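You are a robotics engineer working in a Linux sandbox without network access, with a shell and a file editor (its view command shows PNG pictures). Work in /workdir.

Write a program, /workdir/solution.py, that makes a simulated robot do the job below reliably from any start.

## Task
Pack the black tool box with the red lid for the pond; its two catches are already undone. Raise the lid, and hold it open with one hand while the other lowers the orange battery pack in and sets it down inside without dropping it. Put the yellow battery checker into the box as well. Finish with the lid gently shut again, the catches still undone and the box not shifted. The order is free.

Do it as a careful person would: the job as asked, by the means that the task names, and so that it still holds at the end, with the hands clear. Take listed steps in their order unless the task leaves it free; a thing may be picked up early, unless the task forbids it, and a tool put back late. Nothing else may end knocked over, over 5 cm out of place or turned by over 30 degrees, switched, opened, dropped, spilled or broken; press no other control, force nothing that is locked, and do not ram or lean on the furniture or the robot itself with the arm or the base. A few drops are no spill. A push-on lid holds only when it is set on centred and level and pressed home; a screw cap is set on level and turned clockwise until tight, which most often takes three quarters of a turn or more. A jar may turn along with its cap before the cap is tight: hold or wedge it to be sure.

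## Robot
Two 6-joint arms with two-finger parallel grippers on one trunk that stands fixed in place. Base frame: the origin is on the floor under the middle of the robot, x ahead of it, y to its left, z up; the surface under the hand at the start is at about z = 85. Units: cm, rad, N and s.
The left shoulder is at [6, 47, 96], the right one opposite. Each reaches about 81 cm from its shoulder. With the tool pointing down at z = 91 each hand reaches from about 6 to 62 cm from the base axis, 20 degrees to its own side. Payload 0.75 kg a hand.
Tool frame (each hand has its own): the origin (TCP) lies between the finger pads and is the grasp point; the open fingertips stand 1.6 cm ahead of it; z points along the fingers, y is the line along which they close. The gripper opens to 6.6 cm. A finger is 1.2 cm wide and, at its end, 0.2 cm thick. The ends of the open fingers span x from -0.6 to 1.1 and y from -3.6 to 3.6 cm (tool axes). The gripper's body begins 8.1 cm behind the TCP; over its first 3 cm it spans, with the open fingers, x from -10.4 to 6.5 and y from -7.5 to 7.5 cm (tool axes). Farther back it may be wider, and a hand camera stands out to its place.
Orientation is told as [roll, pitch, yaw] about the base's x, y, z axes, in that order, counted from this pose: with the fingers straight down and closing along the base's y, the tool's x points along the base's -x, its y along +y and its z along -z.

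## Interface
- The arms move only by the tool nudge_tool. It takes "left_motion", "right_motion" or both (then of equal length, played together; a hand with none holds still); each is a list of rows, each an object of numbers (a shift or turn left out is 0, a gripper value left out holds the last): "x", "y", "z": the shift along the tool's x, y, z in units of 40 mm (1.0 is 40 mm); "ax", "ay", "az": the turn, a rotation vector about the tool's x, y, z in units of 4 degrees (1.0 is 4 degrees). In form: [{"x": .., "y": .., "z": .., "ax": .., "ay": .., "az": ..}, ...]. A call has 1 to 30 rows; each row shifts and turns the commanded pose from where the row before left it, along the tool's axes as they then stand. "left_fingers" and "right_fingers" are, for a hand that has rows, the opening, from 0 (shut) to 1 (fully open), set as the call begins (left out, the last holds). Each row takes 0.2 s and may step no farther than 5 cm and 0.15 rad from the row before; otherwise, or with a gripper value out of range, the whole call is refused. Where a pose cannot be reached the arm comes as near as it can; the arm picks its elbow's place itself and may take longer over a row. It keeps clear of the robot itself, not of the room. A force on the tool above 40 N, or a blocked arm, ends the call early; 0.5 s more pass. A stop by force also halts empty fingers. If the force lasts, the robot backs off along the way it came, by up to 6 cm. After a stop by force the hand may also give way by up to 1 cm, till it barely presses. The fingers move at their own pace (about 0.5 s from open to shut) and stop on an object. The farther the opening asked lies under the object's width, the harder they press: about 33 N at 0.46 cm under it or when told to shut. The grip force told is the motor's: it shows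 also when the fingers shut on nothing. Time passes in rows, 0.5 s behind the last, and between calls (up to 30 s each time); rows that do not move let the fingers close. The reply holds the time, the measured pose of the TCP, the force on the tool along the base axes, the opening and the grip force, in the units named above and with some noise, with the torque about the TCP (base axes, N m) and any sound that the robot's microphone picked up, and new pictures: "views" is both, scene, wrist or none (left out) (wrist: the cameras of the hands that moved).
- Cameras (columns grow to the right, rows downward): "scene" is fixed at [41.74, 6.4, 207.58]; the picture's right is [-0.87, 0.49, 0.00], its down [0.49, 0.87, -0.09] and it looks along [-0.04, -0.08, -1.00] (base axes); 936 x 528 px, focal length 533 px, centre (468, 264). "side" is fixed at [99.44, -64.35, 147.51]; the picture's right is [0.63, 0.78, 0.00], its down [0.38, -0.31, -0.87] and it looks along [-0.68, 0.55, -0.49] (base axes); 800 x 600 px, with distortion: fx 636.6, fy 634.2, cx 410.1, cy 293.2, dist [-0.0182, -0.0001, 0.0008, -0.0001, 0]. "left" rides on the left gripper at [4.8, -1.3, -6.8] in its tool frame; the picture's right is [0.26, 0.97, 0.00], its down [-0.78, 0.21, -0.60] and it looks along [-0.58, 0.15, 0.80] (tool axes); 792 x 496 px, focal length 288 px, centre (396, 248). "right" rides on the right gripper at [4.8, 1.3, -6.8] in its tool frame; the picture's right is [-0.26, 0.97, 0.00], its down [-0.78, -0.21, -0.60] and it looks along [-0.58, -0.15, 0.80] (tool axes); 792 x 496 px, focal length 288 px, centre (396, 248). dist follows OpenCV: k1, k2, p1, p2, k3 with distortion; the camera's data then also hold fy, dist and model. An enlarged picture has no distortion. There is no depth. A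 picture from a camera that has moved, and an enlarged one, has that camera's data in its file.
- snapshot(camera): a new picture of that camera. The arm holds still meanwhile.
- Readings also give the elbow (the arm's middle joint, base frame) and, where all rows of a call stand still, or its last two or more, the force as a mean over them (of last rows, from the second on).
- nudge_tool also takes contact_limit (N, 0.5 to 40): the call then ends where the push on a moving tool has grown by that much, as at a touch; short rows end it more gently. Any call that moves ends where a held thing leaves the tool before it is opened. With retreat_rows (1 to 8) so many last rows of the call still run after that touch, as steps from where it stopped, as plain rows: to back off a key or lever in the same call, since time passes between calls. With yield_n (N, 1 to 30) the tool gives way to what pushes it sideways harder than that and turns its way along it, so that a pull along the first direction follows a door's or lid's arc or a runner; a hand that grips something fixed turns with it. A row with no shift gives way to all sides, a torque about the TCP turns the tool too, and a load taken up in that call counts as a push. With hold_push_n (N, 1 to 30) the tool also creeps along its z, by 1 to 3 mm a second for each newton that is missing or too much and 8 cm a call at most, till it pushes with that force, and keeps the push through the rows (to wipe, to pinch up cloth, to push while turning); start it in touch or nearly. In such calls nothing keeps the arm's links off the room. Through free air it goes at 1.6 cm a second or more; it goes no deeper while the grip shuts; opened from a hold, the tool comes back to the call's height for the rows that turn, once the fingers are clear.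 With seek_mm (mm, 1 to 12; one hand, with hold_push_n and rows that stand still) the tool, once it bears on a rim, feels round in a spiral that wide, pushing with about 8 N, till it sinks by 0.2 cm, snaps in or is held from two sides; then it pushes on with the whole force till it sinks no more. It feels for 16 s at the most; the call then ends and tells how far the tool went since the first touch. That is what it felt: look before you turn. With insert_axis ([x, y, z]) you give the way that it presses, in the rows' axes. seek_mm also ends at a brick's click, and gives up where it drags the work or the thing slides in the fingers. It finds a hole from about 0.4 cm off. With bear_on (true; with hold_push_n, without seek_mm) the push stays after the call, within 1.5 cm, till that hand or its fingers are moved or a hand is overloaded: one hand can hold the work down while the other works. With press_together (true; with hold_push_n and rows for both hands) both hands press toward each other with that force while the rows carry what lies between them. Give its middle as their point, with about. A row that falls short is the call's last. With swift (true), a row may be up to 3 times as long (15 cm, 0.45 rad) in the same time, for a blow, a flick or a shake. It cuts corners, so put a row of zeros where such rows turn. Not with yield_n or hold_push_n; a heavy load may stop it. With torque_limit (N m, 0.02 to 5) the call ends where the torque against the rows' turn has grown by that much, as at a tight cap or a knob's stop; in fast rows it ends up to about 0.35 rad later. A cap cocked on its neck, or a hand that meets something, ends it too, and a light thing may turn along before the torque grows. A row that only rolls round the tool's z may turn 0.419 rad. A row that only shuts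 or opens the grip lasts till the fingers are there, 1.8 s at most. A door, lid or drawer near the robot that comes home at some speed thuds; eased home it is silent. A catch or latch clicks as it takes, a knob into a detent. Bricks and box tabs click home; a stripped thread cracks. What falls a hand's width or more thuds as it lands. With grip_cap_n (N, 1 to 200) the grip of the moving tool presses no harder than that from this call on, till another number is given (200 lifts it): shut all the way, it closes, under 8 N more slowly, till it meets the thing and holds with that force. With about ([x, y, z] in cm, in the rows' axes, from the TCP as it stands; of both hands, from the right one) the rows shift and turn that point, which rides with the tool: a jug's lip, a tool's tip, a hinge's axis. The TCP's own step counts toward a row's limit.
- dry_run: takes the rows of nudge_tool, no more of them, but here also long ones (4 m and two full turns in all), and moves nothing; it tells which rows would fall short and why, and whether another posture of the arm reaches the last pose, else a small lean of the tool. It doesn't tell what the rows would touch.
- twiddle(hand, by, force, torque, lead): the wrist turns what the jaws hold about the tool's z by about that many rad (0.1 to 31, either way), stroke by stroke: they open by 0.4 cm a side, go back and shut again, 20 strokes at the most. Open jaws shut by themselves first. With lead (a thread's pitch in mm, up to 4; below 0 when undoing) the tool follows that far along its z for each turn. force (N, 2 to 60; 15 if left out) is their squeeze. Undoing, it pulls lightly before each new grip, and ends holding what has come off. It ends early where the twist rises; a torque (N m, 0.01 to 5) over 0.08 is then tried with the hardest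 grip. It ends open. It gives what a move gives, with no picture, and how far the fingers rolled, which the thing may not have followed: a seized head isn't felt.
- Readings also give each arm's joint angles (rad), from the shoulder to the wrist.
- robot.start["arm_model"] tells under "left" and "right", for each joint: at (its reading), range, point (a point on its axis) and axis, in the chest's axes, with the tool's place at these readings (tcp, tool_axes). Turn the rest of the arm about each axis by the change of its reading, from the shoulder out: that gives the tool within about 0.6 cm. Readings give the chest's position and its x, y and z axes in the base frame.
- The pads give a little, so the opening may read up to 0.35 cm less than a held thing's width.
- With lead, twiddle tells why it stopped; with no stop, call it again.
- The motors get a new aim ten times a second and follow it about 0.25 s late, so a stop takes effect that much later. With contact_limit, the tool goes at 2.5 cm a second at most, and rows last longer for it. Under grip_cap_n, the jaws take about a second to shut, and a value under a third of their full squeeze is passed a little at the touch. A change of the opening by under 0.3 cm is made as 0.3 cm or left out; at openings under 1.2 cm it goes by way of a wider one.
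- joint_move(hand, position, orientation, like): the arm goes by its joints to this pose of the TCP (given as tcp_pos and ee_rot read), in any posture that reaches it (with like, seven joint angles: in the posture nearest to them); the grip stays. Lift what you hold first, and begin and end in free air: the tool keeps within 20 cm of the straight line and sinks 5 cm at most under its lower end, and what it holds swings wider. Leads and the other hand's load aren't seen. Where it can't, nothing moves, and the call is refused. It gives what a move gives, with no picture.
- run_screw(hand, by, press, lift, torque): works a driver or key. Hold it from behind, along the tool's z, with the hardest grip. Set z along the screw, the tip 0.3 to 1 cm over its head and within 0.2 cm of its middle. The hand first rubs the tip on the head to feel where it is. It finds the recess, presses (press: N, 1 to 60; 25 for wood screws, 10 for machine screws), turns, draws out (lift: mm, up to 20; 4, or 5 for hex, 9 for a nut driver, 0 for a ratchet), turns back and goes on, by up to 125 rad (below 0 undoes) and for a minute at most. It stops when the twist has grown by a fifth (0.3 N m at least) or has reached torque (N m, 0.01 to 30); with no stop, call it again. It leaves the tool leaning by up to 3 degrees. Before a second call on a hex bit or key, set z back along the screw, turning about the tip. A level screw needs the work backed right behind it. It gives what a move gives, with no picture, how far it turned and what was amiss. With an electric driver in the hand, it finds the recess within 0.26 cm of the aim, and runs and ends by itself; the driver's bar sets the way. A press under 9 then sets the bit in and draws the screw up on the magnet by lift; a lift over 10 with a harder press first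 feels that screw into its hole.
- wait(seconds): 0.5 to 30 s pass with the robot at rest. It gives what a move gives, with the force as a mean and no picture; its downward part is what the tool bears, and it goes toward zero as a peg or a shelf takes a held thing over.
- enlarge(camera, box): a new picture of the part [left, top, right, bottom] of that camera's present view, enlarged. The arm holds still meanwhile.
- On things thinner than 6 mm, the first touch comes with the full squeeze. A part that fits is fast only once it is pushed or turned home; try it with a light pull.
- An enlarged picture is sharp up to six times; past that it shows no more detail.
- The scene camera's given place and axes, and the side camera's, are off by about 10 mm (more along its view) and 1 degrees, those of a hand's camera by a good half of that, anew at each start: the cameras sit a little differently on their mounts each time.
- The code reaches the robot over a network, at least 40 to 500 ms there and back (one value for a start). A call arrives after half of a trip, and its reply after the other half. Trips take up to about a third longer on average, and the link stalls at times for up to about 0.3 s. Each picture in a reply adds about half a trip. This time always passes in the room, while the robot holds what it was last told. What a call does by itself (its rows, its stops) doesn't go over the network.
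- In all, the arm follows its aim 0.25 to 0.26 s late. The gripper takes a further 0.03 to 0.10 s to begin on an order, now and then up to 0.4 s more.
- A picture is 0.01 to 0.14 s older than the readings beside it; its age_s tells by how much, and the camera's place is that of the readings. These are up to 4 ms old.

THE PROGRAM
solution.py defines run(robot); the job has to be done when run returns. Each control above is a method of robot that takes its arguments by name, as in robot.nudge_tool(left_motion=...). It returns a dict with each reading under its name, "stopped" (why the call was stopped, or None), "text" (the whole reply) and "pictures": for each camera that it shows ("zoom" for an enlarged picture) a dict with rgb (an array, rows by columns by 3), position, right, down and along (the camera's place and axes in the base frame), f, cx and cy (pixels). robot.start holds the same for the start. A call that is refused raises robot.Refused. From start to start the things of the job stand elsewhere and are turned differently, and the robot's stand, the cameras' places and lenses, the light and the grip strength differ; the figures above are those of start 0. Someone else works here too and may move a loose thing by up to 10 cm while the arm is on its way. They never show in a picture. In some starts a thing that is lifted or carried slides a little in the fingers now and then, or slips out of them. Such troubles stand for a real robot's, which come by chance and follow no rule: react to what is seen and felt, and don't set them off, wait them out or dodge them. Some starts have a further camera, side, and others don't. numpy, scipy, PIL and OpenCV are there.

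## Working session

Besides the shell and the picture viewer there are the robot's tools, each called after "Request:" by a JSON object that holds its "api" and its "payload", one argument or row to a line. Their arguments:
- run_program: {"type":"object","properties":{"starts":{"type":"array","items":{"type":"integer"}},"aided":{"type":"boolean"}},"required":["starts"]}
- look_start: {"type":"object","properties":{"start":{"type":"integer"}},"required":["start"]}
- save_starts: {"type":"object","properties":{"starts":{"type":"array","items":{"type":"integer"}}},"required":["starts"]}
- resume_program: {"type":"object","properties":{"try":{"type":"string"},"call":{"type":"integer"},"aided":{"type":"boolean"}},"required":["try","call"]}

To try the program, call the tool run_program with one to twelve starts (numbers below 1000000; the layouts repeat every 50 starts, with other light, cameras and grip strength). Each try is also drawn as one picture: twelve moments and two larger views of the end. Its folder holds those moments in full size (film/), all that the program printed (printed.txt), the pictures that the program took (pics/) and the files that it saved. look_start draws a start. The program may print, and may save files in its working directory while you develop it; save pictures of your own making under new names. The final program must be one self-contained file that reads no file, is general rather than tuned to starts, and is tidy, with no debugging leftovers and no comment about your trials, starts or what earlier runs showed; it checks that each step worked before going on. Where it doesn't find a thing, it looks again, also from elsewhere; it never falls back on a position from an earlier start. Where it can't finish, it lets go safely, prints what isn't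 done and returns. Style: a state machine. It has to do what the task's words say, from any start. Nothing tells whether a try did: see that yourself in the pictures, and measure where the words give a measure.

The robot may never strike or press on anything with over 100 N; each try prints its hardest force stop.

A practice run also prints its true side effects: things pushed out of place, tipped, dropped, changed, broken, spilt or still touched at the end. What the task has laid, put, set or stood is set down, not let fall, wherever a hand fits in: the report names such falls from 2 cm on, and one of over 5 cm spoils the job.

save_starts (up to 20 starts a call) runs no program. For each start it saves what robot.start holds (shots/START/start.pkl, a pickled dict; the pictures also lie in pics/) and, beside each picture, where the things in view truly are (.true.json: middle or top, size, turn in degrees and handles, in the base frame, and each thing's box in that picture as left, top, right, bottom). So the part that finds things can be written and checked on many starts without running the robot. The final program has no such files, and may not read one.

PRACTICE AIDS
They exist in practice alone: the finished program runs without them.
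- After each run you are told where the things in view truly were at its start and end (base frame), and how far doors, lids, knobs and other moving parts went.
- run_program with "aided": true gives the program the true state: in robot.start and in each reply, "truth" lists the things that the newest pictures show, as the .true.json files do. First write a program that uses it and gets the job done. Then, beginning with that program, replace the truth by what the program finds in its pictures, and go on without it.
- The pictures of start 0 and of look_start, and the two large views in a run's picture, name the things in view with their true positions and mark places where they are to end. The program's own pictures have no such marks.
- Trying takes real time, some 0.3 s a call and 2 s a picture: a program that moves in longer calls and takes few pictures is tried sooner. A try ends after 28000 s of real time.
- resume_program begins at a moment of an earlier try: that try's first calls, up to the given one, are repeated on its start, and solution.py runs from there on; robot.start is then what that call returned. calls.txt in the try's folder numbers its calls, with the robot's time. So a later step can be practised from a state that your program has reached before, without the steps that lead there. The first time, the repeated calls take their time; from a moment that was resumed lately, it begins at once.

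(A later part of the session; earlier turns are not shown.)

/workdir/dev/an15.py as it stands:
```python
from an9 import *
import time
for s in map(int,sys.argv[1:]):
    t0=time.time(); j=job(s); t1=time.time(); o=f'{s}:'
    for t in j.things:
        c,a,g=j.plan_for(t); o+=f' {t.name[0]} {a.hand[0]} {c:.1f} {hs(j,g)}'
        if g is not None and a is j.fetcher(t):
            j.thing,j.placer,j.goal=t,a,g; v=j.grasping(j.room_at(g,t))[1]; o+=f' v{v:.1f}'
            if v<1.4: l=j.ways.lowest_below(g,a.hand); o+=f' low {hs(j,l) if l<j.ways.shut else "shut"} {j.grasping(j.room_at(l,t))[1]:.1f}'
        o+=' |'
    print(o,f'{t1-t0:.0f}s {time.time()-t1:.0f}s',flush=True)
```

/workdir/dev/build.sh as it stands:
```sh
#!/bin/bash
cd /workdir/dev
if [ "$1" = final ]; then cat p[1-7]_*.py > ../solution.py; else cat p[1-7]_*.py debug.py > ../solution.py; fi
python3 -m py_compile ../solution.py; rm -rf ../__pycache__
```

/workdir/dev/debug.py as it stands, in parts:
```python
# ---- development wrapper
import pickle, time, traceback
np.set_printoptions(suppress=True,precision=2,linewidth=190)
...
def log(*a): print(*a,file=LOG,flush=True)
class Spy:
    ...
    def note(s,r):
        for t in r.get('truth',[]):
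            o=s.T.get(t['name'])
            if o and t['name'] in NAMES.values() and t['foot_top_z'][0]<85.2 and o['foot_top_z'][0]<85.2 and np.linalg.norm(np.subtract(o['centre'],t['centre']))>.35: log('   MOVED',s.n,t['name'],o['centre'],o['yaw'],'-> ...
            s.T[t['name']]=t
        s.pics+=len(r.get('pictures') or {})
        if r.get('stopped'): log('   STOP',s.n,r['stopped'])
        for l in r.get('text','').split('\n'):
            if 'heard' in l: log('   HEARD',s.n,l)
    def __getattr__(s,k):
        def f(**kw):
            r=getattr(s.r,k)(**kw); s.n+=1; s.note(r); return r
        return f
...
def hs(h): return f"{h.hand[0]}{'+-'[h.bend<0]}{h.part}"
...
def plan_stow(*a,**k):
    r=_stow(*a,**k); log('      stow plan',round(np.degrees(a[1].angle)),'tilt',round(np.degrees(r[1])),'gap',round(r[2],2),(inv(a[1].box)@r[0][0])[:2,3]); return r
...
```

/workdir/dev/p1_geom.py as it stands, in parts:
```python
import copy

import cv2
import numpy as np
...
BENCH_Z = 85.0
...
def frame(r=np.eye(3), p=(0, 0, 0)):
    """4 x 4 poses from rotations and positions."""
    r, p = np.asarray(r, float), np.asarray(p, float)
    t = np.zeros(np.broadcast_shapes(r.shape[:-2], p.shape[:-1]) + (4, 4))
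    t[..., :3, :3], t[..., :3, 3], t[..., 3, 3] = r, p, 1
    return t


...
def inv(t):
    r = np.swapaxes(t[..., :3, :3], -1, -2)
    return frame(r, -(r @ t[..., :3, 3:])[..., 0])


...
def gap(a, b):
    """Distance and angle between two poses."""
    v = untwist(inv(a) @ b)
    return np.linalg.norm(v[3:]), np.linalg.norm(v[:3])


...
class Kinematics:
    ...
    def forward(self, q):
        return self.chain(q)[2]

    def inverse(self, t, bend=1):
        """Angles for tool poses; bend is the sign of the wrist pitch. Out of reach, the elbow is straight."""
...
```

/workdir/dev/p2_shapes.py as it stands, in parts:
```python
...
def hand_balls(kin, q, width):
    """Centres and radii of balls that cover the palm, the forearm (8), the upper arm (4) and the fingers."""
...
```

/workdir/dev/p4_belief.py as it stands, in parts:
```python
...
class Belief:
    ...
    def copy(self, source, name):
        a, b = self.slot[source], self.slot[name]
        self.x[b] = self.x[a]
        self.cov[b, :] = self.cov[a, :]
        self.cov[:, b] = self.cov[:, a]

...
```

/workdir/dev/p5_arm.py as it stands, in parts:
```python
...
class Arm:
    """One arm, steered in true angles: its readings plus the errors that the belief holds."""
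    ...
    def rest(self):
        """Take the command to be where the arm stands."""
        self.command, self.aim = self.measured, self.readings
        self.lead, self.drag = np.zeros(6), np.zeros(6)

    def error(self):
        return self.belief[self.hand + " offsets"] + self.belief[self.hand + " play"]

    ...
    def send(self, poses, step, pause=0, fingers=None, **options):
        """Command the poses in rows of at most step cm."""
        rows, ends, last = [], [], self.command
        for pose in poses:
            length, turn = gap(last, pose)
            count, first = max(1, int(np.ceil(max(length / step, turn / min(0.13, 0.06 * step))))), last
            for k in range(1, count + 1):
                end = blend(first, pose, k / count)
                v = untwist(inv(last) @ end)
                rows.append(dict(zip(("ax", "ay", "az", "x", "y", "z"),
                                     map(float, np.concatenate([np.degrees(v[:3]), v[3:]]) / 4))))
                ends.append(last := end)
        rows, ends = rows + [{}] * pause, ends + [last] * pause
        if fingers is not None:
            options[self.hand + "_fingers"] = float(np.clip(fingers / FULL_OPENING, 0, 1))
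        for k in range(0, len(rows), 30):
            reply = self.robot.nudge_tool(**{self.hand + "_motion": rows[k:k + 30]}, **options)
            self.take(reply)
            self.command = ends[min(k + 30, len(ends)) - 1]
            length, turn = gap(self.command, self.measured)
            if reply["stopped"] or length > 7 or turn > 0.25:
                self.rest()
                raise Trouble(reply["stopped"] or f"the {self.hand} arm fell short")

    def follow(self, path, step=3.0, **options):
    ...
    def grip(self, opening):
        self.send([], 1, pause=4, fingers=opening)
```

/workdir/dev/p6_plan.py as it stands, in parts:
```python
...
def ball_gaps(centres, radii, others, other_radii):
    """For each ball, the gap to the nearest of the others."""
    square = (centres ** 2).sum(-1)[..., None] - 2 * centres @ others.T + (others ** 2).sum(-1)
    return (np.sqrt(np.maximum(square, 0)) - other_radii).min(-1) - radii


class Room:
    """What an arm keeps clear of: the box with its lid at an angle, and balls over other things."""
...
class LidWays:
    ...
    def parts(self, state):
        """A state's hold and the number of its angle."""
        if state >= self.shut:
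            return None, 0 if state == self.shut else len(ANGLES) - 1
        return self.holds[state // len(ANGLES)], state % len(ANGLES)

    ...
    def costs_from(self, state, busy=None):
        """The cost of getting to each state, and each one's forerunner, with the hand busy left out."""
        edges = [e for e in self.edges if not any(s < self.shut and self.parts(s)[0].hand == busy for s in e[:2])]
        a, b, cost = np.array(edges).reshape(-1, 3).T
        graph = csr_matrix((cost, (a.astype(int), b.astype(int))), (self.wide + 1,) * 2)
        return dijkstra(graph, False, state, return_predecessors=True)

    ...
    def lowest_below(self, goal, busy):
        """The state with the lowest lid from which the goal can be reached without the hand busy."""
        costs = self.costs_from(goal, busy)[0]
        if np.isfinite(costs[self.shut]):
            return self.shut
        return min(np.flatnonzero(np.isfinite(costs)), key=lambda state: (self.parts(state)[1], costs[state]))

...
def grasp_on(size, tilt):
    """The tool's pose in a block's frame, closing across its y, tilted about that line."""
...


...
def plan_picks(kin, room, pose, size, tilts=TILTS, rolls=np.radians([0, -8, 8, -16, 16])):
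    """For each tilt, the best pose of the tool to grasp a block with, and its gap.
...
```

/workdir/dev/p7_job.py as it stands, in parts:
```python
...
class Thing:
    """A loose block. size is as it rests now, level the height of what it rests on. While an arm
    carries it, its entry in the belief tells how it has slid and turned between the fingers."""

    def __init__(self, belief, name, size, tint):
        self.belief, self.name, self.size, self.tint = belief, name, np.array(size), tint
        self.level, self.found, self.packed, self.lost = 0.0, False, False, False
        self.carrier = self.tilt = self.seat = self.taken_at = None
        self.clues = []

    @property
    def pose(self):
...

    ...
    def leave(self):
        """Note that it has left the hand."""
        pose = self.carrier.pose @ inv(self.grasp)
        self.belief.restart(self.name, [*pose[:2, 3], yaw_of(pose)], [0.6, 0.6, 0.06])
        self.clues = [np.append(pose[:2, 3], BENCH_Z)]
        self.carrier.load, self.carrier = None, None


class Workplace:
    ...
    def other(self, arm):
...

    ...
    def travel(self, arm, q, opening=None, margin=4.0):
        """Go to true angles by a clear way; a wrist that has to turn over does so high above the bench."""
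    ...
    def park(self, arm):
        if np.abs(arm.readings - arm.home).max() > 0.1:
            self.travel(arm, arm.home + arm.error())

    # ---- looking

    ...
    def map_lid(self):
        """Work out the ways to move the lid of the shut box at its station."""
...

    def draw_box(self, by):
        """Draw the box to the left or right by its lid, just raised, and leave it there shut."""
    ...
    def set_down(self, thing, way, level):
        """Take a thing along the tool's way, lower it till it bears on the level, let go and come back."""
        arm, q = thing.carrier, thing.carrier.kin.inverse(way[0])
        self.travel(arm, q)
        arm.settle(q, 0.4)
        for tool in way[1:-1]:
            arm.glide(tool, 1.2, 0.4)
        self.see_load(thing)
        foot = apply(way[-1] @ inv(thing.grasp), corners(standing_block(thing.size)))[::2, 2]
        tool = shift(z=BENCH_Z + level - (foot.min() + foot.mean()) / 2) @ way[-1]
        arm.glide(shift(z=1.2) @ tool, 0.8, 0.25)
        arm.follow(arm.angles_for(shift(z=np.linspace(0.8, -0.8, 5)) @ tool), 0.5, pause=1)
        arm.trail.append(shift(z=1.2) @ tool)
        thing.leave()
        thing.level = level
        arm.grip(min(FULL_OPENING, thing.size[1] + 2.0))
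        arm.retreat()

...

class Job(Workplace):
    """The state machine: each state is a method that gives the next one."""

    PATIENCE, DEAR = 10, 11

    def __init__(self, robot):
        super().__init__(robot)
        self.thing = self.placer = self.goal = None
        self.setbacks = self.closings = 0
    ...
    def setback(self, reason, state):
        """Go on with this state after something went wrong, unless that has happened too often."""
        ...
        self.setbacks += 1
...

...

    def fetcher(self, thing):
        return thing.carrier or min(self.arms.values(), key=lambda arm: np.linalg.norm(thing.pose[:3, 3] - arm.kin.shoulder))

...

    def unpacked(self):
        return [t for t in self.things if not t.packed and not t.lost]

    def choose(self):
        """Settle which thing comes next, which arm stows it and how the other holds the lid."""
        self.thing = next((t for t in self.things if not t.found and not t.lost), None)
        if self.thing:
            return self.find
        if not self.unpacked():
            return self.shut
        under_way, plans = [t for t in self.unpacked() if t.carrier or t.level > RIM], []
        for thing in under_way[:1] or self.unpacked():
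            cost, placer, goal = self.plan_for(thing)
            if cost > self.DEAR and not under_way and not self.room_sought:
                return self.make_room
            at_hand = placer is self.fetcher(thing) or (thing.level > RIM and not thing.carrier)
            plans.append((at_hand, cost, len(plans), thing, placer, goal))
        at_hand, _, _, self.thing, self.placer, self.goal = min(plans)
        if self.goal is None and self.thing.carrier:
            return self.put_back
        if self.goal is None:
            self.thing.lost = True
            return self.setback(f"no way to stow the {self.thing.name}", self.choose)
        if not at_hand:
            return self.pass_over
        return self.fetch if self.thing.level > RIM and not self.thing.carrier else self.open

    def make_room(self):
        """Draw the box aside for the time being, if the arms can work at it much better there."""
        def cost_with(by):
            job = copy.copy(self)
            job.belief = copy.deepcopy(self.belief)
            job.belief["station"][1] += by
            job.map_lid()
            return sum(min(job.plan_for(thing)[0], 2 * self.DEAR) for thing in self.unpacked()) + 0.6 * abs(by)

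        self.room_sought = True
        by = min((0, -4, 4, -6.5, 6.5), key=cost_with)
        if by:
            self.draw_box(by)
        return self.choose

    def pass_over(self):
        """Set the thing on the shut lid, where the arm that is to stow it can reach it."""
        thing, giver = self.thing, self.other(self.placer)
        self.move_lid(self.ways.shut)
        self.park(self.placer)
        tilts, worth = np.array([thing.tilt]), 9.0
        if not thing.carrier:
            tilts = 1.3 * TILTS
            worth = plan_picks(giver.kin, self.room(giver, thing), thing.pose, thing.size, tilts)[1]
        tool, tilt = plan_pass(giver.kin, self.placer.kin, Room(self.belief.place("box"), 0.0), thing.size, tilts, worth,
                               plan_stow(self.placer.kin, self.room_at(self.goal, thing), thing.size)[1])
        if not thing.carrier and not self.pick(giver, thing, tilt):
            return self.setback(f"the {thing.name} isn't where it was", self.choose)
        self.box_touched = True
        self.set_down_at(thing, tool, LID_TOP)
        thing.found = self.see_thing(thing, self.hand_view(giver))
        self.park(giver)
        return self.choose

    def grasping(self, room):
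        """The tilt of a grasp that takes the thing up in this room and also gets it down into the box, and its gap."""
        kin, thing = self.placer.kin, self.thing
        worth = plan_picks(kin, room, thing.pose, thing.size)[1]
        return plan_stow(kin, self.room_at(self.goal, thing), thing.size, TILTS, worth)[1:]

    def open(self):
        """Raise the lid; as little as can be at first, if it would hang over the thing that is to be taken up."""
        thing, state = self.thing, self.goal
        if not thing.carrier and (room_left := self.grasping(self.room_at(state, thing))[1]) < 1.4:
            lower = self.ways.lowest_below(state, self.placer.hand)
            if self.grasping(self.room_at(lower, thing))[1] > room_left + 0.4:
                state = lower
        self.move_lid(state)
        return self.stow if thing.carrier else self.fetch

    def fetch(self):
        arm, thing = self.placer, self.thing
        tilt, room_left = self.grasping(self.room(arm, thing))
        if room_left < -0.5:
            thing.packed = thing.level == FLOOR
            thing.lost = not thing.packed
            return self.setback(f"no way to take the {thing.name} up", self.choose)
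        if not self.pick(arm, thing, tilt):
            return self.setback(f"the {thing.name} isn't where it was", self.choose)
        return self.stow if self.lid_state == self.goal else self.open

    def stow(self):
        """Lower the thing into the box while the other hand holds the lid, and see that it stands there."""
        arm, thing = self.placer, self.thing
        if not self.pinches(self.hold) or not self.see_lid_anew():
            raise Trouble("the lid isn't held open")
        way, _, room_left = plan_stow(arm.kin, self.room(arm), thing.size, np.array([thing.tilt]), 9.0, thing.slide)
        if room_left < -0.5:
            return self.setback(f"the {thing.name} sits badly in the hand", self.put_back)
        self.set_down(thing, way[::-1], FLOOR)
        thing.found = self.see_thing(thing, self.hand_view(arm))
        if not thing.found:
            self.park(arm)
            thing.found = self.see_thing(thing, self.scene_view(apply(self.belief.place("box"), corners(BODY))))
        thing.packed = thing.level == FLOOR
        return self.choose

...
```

```bash
cd /workdir/dev && python3 - <<'E'
s=open('p7_job.py').read()
def rep(a,b):
    global s
    assert s.count(a)==1,(s.count(a),a)
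    s=s.replace(a,b)
rep('''        self.carrier = self.tilt = self.seat = self.taken_at = None
''','''        self.carrier = self.tilt = self.seat = self.taken_at = self.berth = None
''')
rep('''    carries it, its entry in the belief tells how it has slid and turned between the fingers."""''',
'''    carries it, its entry in the belief tells how it has slid and turned between the fingers.
    berth is a place in the box (box frame) that is kept free for it."""''')
rep('''        self.clues = [np.append(pose[:2, 3], BENCH_Z)]
''','''        self.clues, self.found = [np.append(pose[:2, 3], BENCH_Z)], False
''')
rep('''                thing.leave()
                thing.found = False
''','''                thing.leave()
''')
rep('''        thing.level = level
        arm.grip(min''','''        thing.level, thing.packed = level, level == FLOOR
        arm.grip(min''')
rep('''            self.travel(arm, arm.home + arm.error())
''','''            self.travel(arm, arm.home + arm.error())
            arm.check_command()
''')
a=s.index('    def fetcher(self, thing):'); b=s.index('    def pass_over(self):')
s=s[:a]+'''    def unpacked(self):
        return [t for t in self.things if not t.packed and not t.lost]

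    def fetcher(self, thing):
        return thing.carrier or min(self.arms.values(), key=lambda arm: np.linalg.norm(thing.pose[:3, 3] - arm.kin.shoulder))

    def at_hand(self, thing, arm):
        """Whether the arm has the thing or can take it up where it is, without the other's help."""
        return arm is self.fetcher(thing) or (thing.level > 0 and not thing.carrier)

    def kept_free(self, thing, box):
        return [t.balls(box @ t.berth) for t in self.unpacked() if t is not thing and t.berth is not None]

    def room_at(self, thing, k, hold=None):
        """The room in which a thing will be handled, with the lid at the k-th of ANGLES."""
        box = self.belief.place("station")
        balls = [t.balls() for t in self.things if t.found and t is not thing] + self.kept_free(thing, box)
        return Room(box, ANGLES[k], balls + ([(hold.centres[0, k], hold.radii)] if hold else []), self.clutter)

    def room_in(self, state):
        hold, k = self.ways.parts(state)
        return self.room_at(self.thing, k, hold)

    def stowing(self, thing, placer):
        """The cheapest plan by which this arm stows the thing."""
        ways, best, taking = self.ways, Plan(np.inf, thing, placer, None, None), 9.0
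        if thing.carrier is placer:
            costs = ways.costs_from(self.lid_state, placer.hand)[0]
        elif self.at_hand(thing, placer) and thing.level < RIM:
            costs = ways.costs_from(self.lid_state)[0]
        else:
            costs = ways.costs_from(ways.shut, placer.hand)[0] + 5
        costs = costs + 0.5 * ways.costs_from(ways.shut)[0]
        if not thing.carrier and thing.level == 0:
            taking = plan_picks(self.fetcher(thing).kin, self.room_at(thing, 0), thing.pose, thing.size)[1].max() + 1
        for k in (16, 18, 20):
            states = [i * len(ANGLES) + k for i, hold in enumerate(ways.holds) if hold.hand != placer.hand]
            states = [state for state in states if np.isfinite(costs[state])]
            if not states:
                continue
            room = self.room_at(thing, k)
            way, tilt, room_left = plan_stow(placer.kin, room, thing.size)
            centres, radii = hand_balls(placer.kin, placer.kin.inverse(way), FULL_OPENING)
            for state in states:
                hold = ways.parts(state)[0]
                least = min(taking, room_left, ball_gaps(centres, radii, hold.centres[0, k], hold.radii).min() - 1)
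                cost = costs[state] + 0.3 * hold.strain[k] + 2 * max(0, 2.4 - least) ** 2
                if least > 0 and cost < best.cost:
                    best = Plan(cost, thing, placer, state, inv(room.box) @ way[0] @ inv(grasp_on(thing.size, tilt)))
        return best

    def plans_for(self, things):
        """The cheapest plan for each thing. The longer one has the first choice of a place in the box."""
        plans = []
        for thing in sorted(things, key=lambda t: -t.size[0]):
            plan = self.stowing(thing, self.fetcher(thing))
            if plan.cost > 5:
                plan = min(plan, self.stowing(thing, self.other(plan.placer)), key=lambda p: p.cost)
            thing.berth = plan.berth if len(things) > len(plans) + 1 else None
            plans.append(plan)
        return plans

    def choose(self):
        """Settle which thing comes next, which arm stows it and how the other holds the lid."""
        self.thing = next((t for t in self.things if not t.found and not t.lost), None)
        if self.thing:
            return self.find
        if not self.unpacked():
            return self.shut
        under_way = [t for t in self.unpacked() if t.carrier or t.level > 0]
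        plans = self.plans_for(under_way[:1] or self.unpacked())
        if max(plan.cost for plan in plans) > self.DEAR and not under_way and not self.room_sought:
            return self.make_room
        _, self.thing, self.placer, self.goal, _ = min(plans, key=lambda p: (self.at_hand(p.thing, p.placer), p.cost))
        if self.goal is None:
            return self.put_back if self.thing.carrier else self.abandon("stow")
        if not self.at_hand(self.thing, self.placer):
            return self.pass_over
        return self.fetch if self.thing.level > RIM and not self.thing.carrier else self.open

    def abandon(self, deed):
        """Leave the thing where it is, which may be in the box."""
        self.thing.packed = self.thing.level == FLOOR
        self.thing.lost = not self.thing.packed
        return self.setback(f"no way to {deed} the {self.thing.name}", self.choose)

    def make_room(self):
        """Draw the box aside for the time being, if the arms can work at it much better there."""
        def cost_with(by):
            job = copy.copy(self)
            job.belief = copy.deepcopy(self.belief)
            job.belief["station"][1] += by
            job.map_lid()
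            return sum(min(plan.cost, 2 * self.DEAR) for plan in job.plans_for(self.unpacked())) + 0.4 * abs(by)

        self.room_sought = True
        by = min((0, -5, 5, -9, 9), key=cost_with)
        if by:
            self.draw_box(by)
        return self.choose

'''+s[b:]
rep('plan_stow(self.placer.kin, self.room_at(self.goal, thing), thing.size)[1])','plan_stow(self.placer.kin, self.room_in(self.goal), thing.size)[1])')
rep('return plan_stow(kin, self.room_at(self.goal, thing), thing.size, TILTS, worth)[1:]','return plan_stow(kin, self.room_in(self.goal), thing.size, TILTS, worth)[1:]')
rep('self.grasping(self.room_at(state, thing))','self.grasping(self.room_in(state))')
rep('self.grasping(self.room_at(lower, thing))','self.grasping(self.room_in(lower))')
rep('''            thing.packed = thing.level == FLOOR
            thing.lost = not thing.packed
            return self.setback(f"no way to take the {thing.name} up", self.choose)
''','''            return self.abandon("grasp")
''')
rep('''        way, _, room_left = plan_stow(arm.kin, self.room(arm), thing.size, np.array([thing.tilt]), 9.0, thing.slide)
''','''        room = self.room(arm)
        room.balls += self.kept_free(thing, room.box)
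        way, _, room_left = plan_stow(arm.kin, room, thing.size, np.array([thing.tilt]), 9.0, thing.slide)
''')
rep('''class Job(Workplace):''','''# How a thing gets into the box: the arm that stows it, the lid's state meanwhile, its place there.
Plan = namedtuple("Plan", "cost thing placer goal berth")


class Job(Workplace):''')
open('p7_job.py','w').write(s)
s=open('p1_geom.py').read()
rep('import copy\n','import copy\nfrom collections import namedtuple\n')
open('p1_geom.py','w').write(s)
s=open('p5_arm.py').read()
rep('''    def error(self):''','''    def check_command(self):
        """In free air, an arm that stands far off its aim has had its command changed; take that over."""
        length, turn = gap(self.kin.forward(self.aim), self.measured)
        if length > 0.9 or turn > 0.022:
            self.rest()

    def error(self):''')
rep('''            length, turn = gap(self.command, self.measured)
            if reply["stopped"]''','''            length, turn = gap(self.command, self.measured)
            if "out of reach" in reply["text"]:
                place = self.command if "short by 0.0 cm" in reply["text"] else self.measured
                self.command = frame(self.measured[:3, :3], place[:3, 3])
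            if reply["stopped"]''')
open('p5_arm.py','w').write(s)
s=open('debug.py').read()
rep("""            if 'heard' in l: log('   HEARD',s.n,l)
""","""            if 'heard' in l: log('   HEARD',s.n,l)
            elif not re.match(r"(time_s|left_|right_|chest|left joints allow|right joints allow|$)",l) and l[:25] not in SEEN or 'out of reach' in l:
                SEEN.add(l[:25]); log('   TEXT',s.n,l[:200])
""")
rep("import pickle, time, traceback","import pickle, time, traceback, re\nSEEN=set()")
rep("ZL=[]","""_cc=Arm.check_command
def cc(a):
    g=gap(a.kin.forward(a.aim),a.measured); log('   PARK',SPY.n,a.hand,np.round(g,3).tolist(),'RESYNC' if g[0]>.9 or g[1]>.022 else ''); _cc(a)
Arm.check_command=cc
ZL=[]""")
open('debug.py','w').write(s)
s=open('an15.py').read()
open('an15.py','w').write('''from an9 import *
import time
for s in map(int,sys.argv[1:]):
    t0=time.time(); j=job(s); t1=time.time(); o=f'{s}:'
    for c,t,a,g,_ in j.plans_for(j.things):
        o+=f' {t.name[0]} {a.hand[0]} {c:.1f} {hs(j,g)}'
        if g is not None and a is j.fetcher(t):
            j.thing,j.placer,j.goal=t,a,g; v=j.grasping(j.room_in(g))[1]; o+=f' v{v:.1f}'
            if v<1.4: l=j.ways.lowest_below(g,a.hand); o+=f' low {hs(j,l) if l<j.ways.shut else "shut"} {j.grasping(j.room_in(l))[1]:.1f}'
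        o+=' |'
    print(o,f'{t1-t0:.0f}s {time.time()-t1:.0f}s',flush=True)
''')
E
./build.sh; (python3 an15.py $(seq 0 19) > o1.txt 2>&1 & python3 an15.py $(seq 20 39) >o2.txt 2>&1; wait; cat o1.txt o2.txt); cat summ.py
```

```text
0: c l 1.4 r+bar90 v2.0 | p r 4.6 l+bar100 v1.4 | 1s 7s
1: c l 3.4 r+side90 v2.7 | p r 3.4 l+side90 v3.4 | 1s 7s
2: c l 3.8 r+front80 v2.6 | p r 3.4 l+side80 v3.4 | 1s 7s
3: c l 1.1 r+bar100 v2.3 | p r 1.2 l+bar80 v2.4 | 1s 7s
4: c l 1.2 r+bar100 v2.0 | p r 2.2 l+bar100 v2.7 | 1s 7s
5: c l 3.6 r+front80 v2.8 | p r 3.5 l+side80 v3.4 | 1s 7s
6: c l 3.7 r+side80 v2.6 | p r 3.6 l+side80 v3.3 | 1s 8s
7: c l 3.7 r+side80 v2.4 | p r 3.6 l+front80 v-1.0 low l+front35 1.4 | 1s 9s
8: c l 2.0 r+bar90 v2.4 | p r 1.1 l+bar100 v2.4 | 1s 7s
9: c r 8.1 l-bar80 | p r 3.1 l-bar80 v3.1 | 1s 6s
10: c l 3.4 r+side90 v2.7 | p r 3.4 l+side80 v1.9 | 1s 6s
11: c l 3.6 r+front80 v2.7 | p r 3.5 l+side80 v3.3 | 1s 7s
12: c l 3.7 r+front80 v2.7 | p r 3.4 l+side80 v3.4 | 1s 7s
13: c l inf - | p r inf - | 1s 4s
14: c l 3.5 r+side80 v2.6 | p r 3.6 l+front80 v3.4 | 1s 7s
15: c l 1.1 r+bar100 v2.5 | p r 1.1 l+bar100 v2.5 | 1s 7s
16: c l 4.7 r+side80 v1.0 low r+side35 1.0 | p r 3.4 l+side90 v3.3 | 1s 8s
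17: c r 7.4 l+bar80 | p r 2.4 l+bar80 v2.7 | 1s 8s
18: c l 5.1 r+front80 v2.3 | p r 3.4 l+side80 v3.4 | 1s 7s
19: c l 3.6 r+front80 v2.7 | p r 3.3 l+side80 v3.4 | 1s 6s
20: c l 1.1 r+bar90 v2.5 | p r 1.2 l+bar100 v1.8 | 1s 7s
21: c l 3.8 r+front80 v2.7 | p r 5.4 l+side80 v0.8 low l+side35 0.8 | 1s 9s
22: c l 3.4 r+side80 v2.5 | p r 3.4 l+side80 v3.4 | 1s 6s
23: c l 3.5 r+side80 v2.6 | p r 3.7 l+side90 v3.4 | 1s 7s
24: c l 3.8 r+side80 v1.9 | p r 3.9 l+front80 v3.1 | 1s 8s
25: c l 1.1 r+bar80 v2.6 | p l 6.1 r+bar80 | 1s 8s
26: c l 3.6 r+front80 v2.7 | p r 3.3 l+side80 v3.4 | 1s 6s
27: c l 1.1 r+bar90 v2.0 | p r 1.2 l+bar80 v2.4 | 1s 7s
28: c l 3.9 r+side80 v2.6 | p r 3.9 l+side80 v3.3 | 1s 8s
29: c l 2.8 r+side90 v2.8 | p r 3.3 l+side80 v3.5 | 1s 6s
30: c l 4.0 r+front80 v2.4 | p r 3.6 l+side80 v3.4 | 1s 8s
31: c l 3.7 r+side80 v2.8 | p r 3.6 l+side80 v3.3 | 1s 8s
32: c l 3.4 r+side80 v2.7 | p r 3.6 l+front80 v3.3 | 1s 7s
33: c l 1.1 r+bar100 v2.3 | p r 1.1 l+bar80 v2.5 | 1s 7s
34: c l 1.6 r+bar100 v1.5 | p r 2.6 l+bar80 v1.5 | 1s 7s
35: c l 3.6 r+side90 v2.7 | p r 3.4 l+side80 v3.0 | 1s 7s
36: c l 3.5 r+front80 v2.1 | p r 3.3 l+side80 v1.9 | 1s 6s
37: c l 1.2 r+bar80 v2.8 | p r 1.2 l+bar100 v2.0 | 1s 6s
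38: c l 3.9 r+side80 v2.6 | p r 3.7 l+side80 v2.9 | 1s 7s
39: c l 3.9 r+side80 v2.6 | p r 3.9 l+side80 v3.2 | 1s 7s
import sys,glob,re,os
for d in sorted(glob.glob('/workdir/runs/%s*'%sys.argv[1]),key=lambda d:int(d.split('start')[1])):
    if not os.path.exists(d+'/log.txt'): print(d,open(d+'/printed.txt').read()); continue
    L=open(d+'/log.txt').read().split('\n'); out=[]; ms=0; me=0
    for l in L:
        m=re.search(r'\[lid (\S+) shift \[\s*(\S+)\s+(\S+)\s*\] (\S+)\]',l)
        if m: lid,x,y,a=map(float,m.groups()); ms=max(ms,(x*x+y*y)**.5)
        b=re.search(r'bel lid (\S+)',l)
        if b and m: me=max(me,abs(float(b.group(1))-lid))
        w=l.split()
        if len(w)<2: continue
        if w[1]=='pinch' and 'RAISES' not in l: out.append(w[2])
        if w[1]=='leave': out.append('%s↓%.1f@%.0f(t%s)'%(w[4][0],float(w[3]),lid,re.search(r'tilt (\S+)',l).group(1) if 'tilt' in l else '?'))
        if w[1]=='setback': out.append('!'+w[0]+' '+l.split('setback ')[1].split(' ->')[0])
        if w[0] in('HEARD','STOP'): out.append(' '.join(w[:2])+('' if 'thud' in l else ' '+l.strip()[8:70]))
        if w[0]=='MOVED': out.append('MV'+w[1])
        if 'Traceback' in l or 'Error' in l: out.append('CRASH '+l)
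    print(d.split('/')[-1],'|',', '.join(out),'| maxshift %.1f liderr %.1f end'%(ms,me),lid,x,y,a,'badfits',sum('fit' in l and 'False' in l for l in L),L[-2],'|',open(d+'/printed.txt').read().strip().split('\n')[-1][:60])
```

```bash
cd /workdir/dev && python3 - <<'E'
s=open('p5_arm.py').read()
a='''        if length > 0.9 or turn > 0.022:
            self.rest()
'''
assert a in s
s=s.replace(a,'''        if length > 0.9 or turn > 0.022:
            self.aim, self.lead = self.readings, np.zeros(6)
            self.command = self.kin.forward(self.aim + self.FRICTION * self.drag)
''')
open('p5_arm.py','w').write(s)
s=open('summ.py').read()
s=s.replace("        if w[0]=='MOVED'","        if 'RESYNC' in l or 'out of reach' in l: out.append(' '.join(w[:2])+(' RESYNC' if 'RESYNC' in l else ' '+l[-32:]))\n        if w[1]=='draw_box': out.append('DRAW'+w[2])\n        if w[0]=='MOVED'")
open('summ.py','w').write(s)
E
./build.sh
```

```text
(no output)
```

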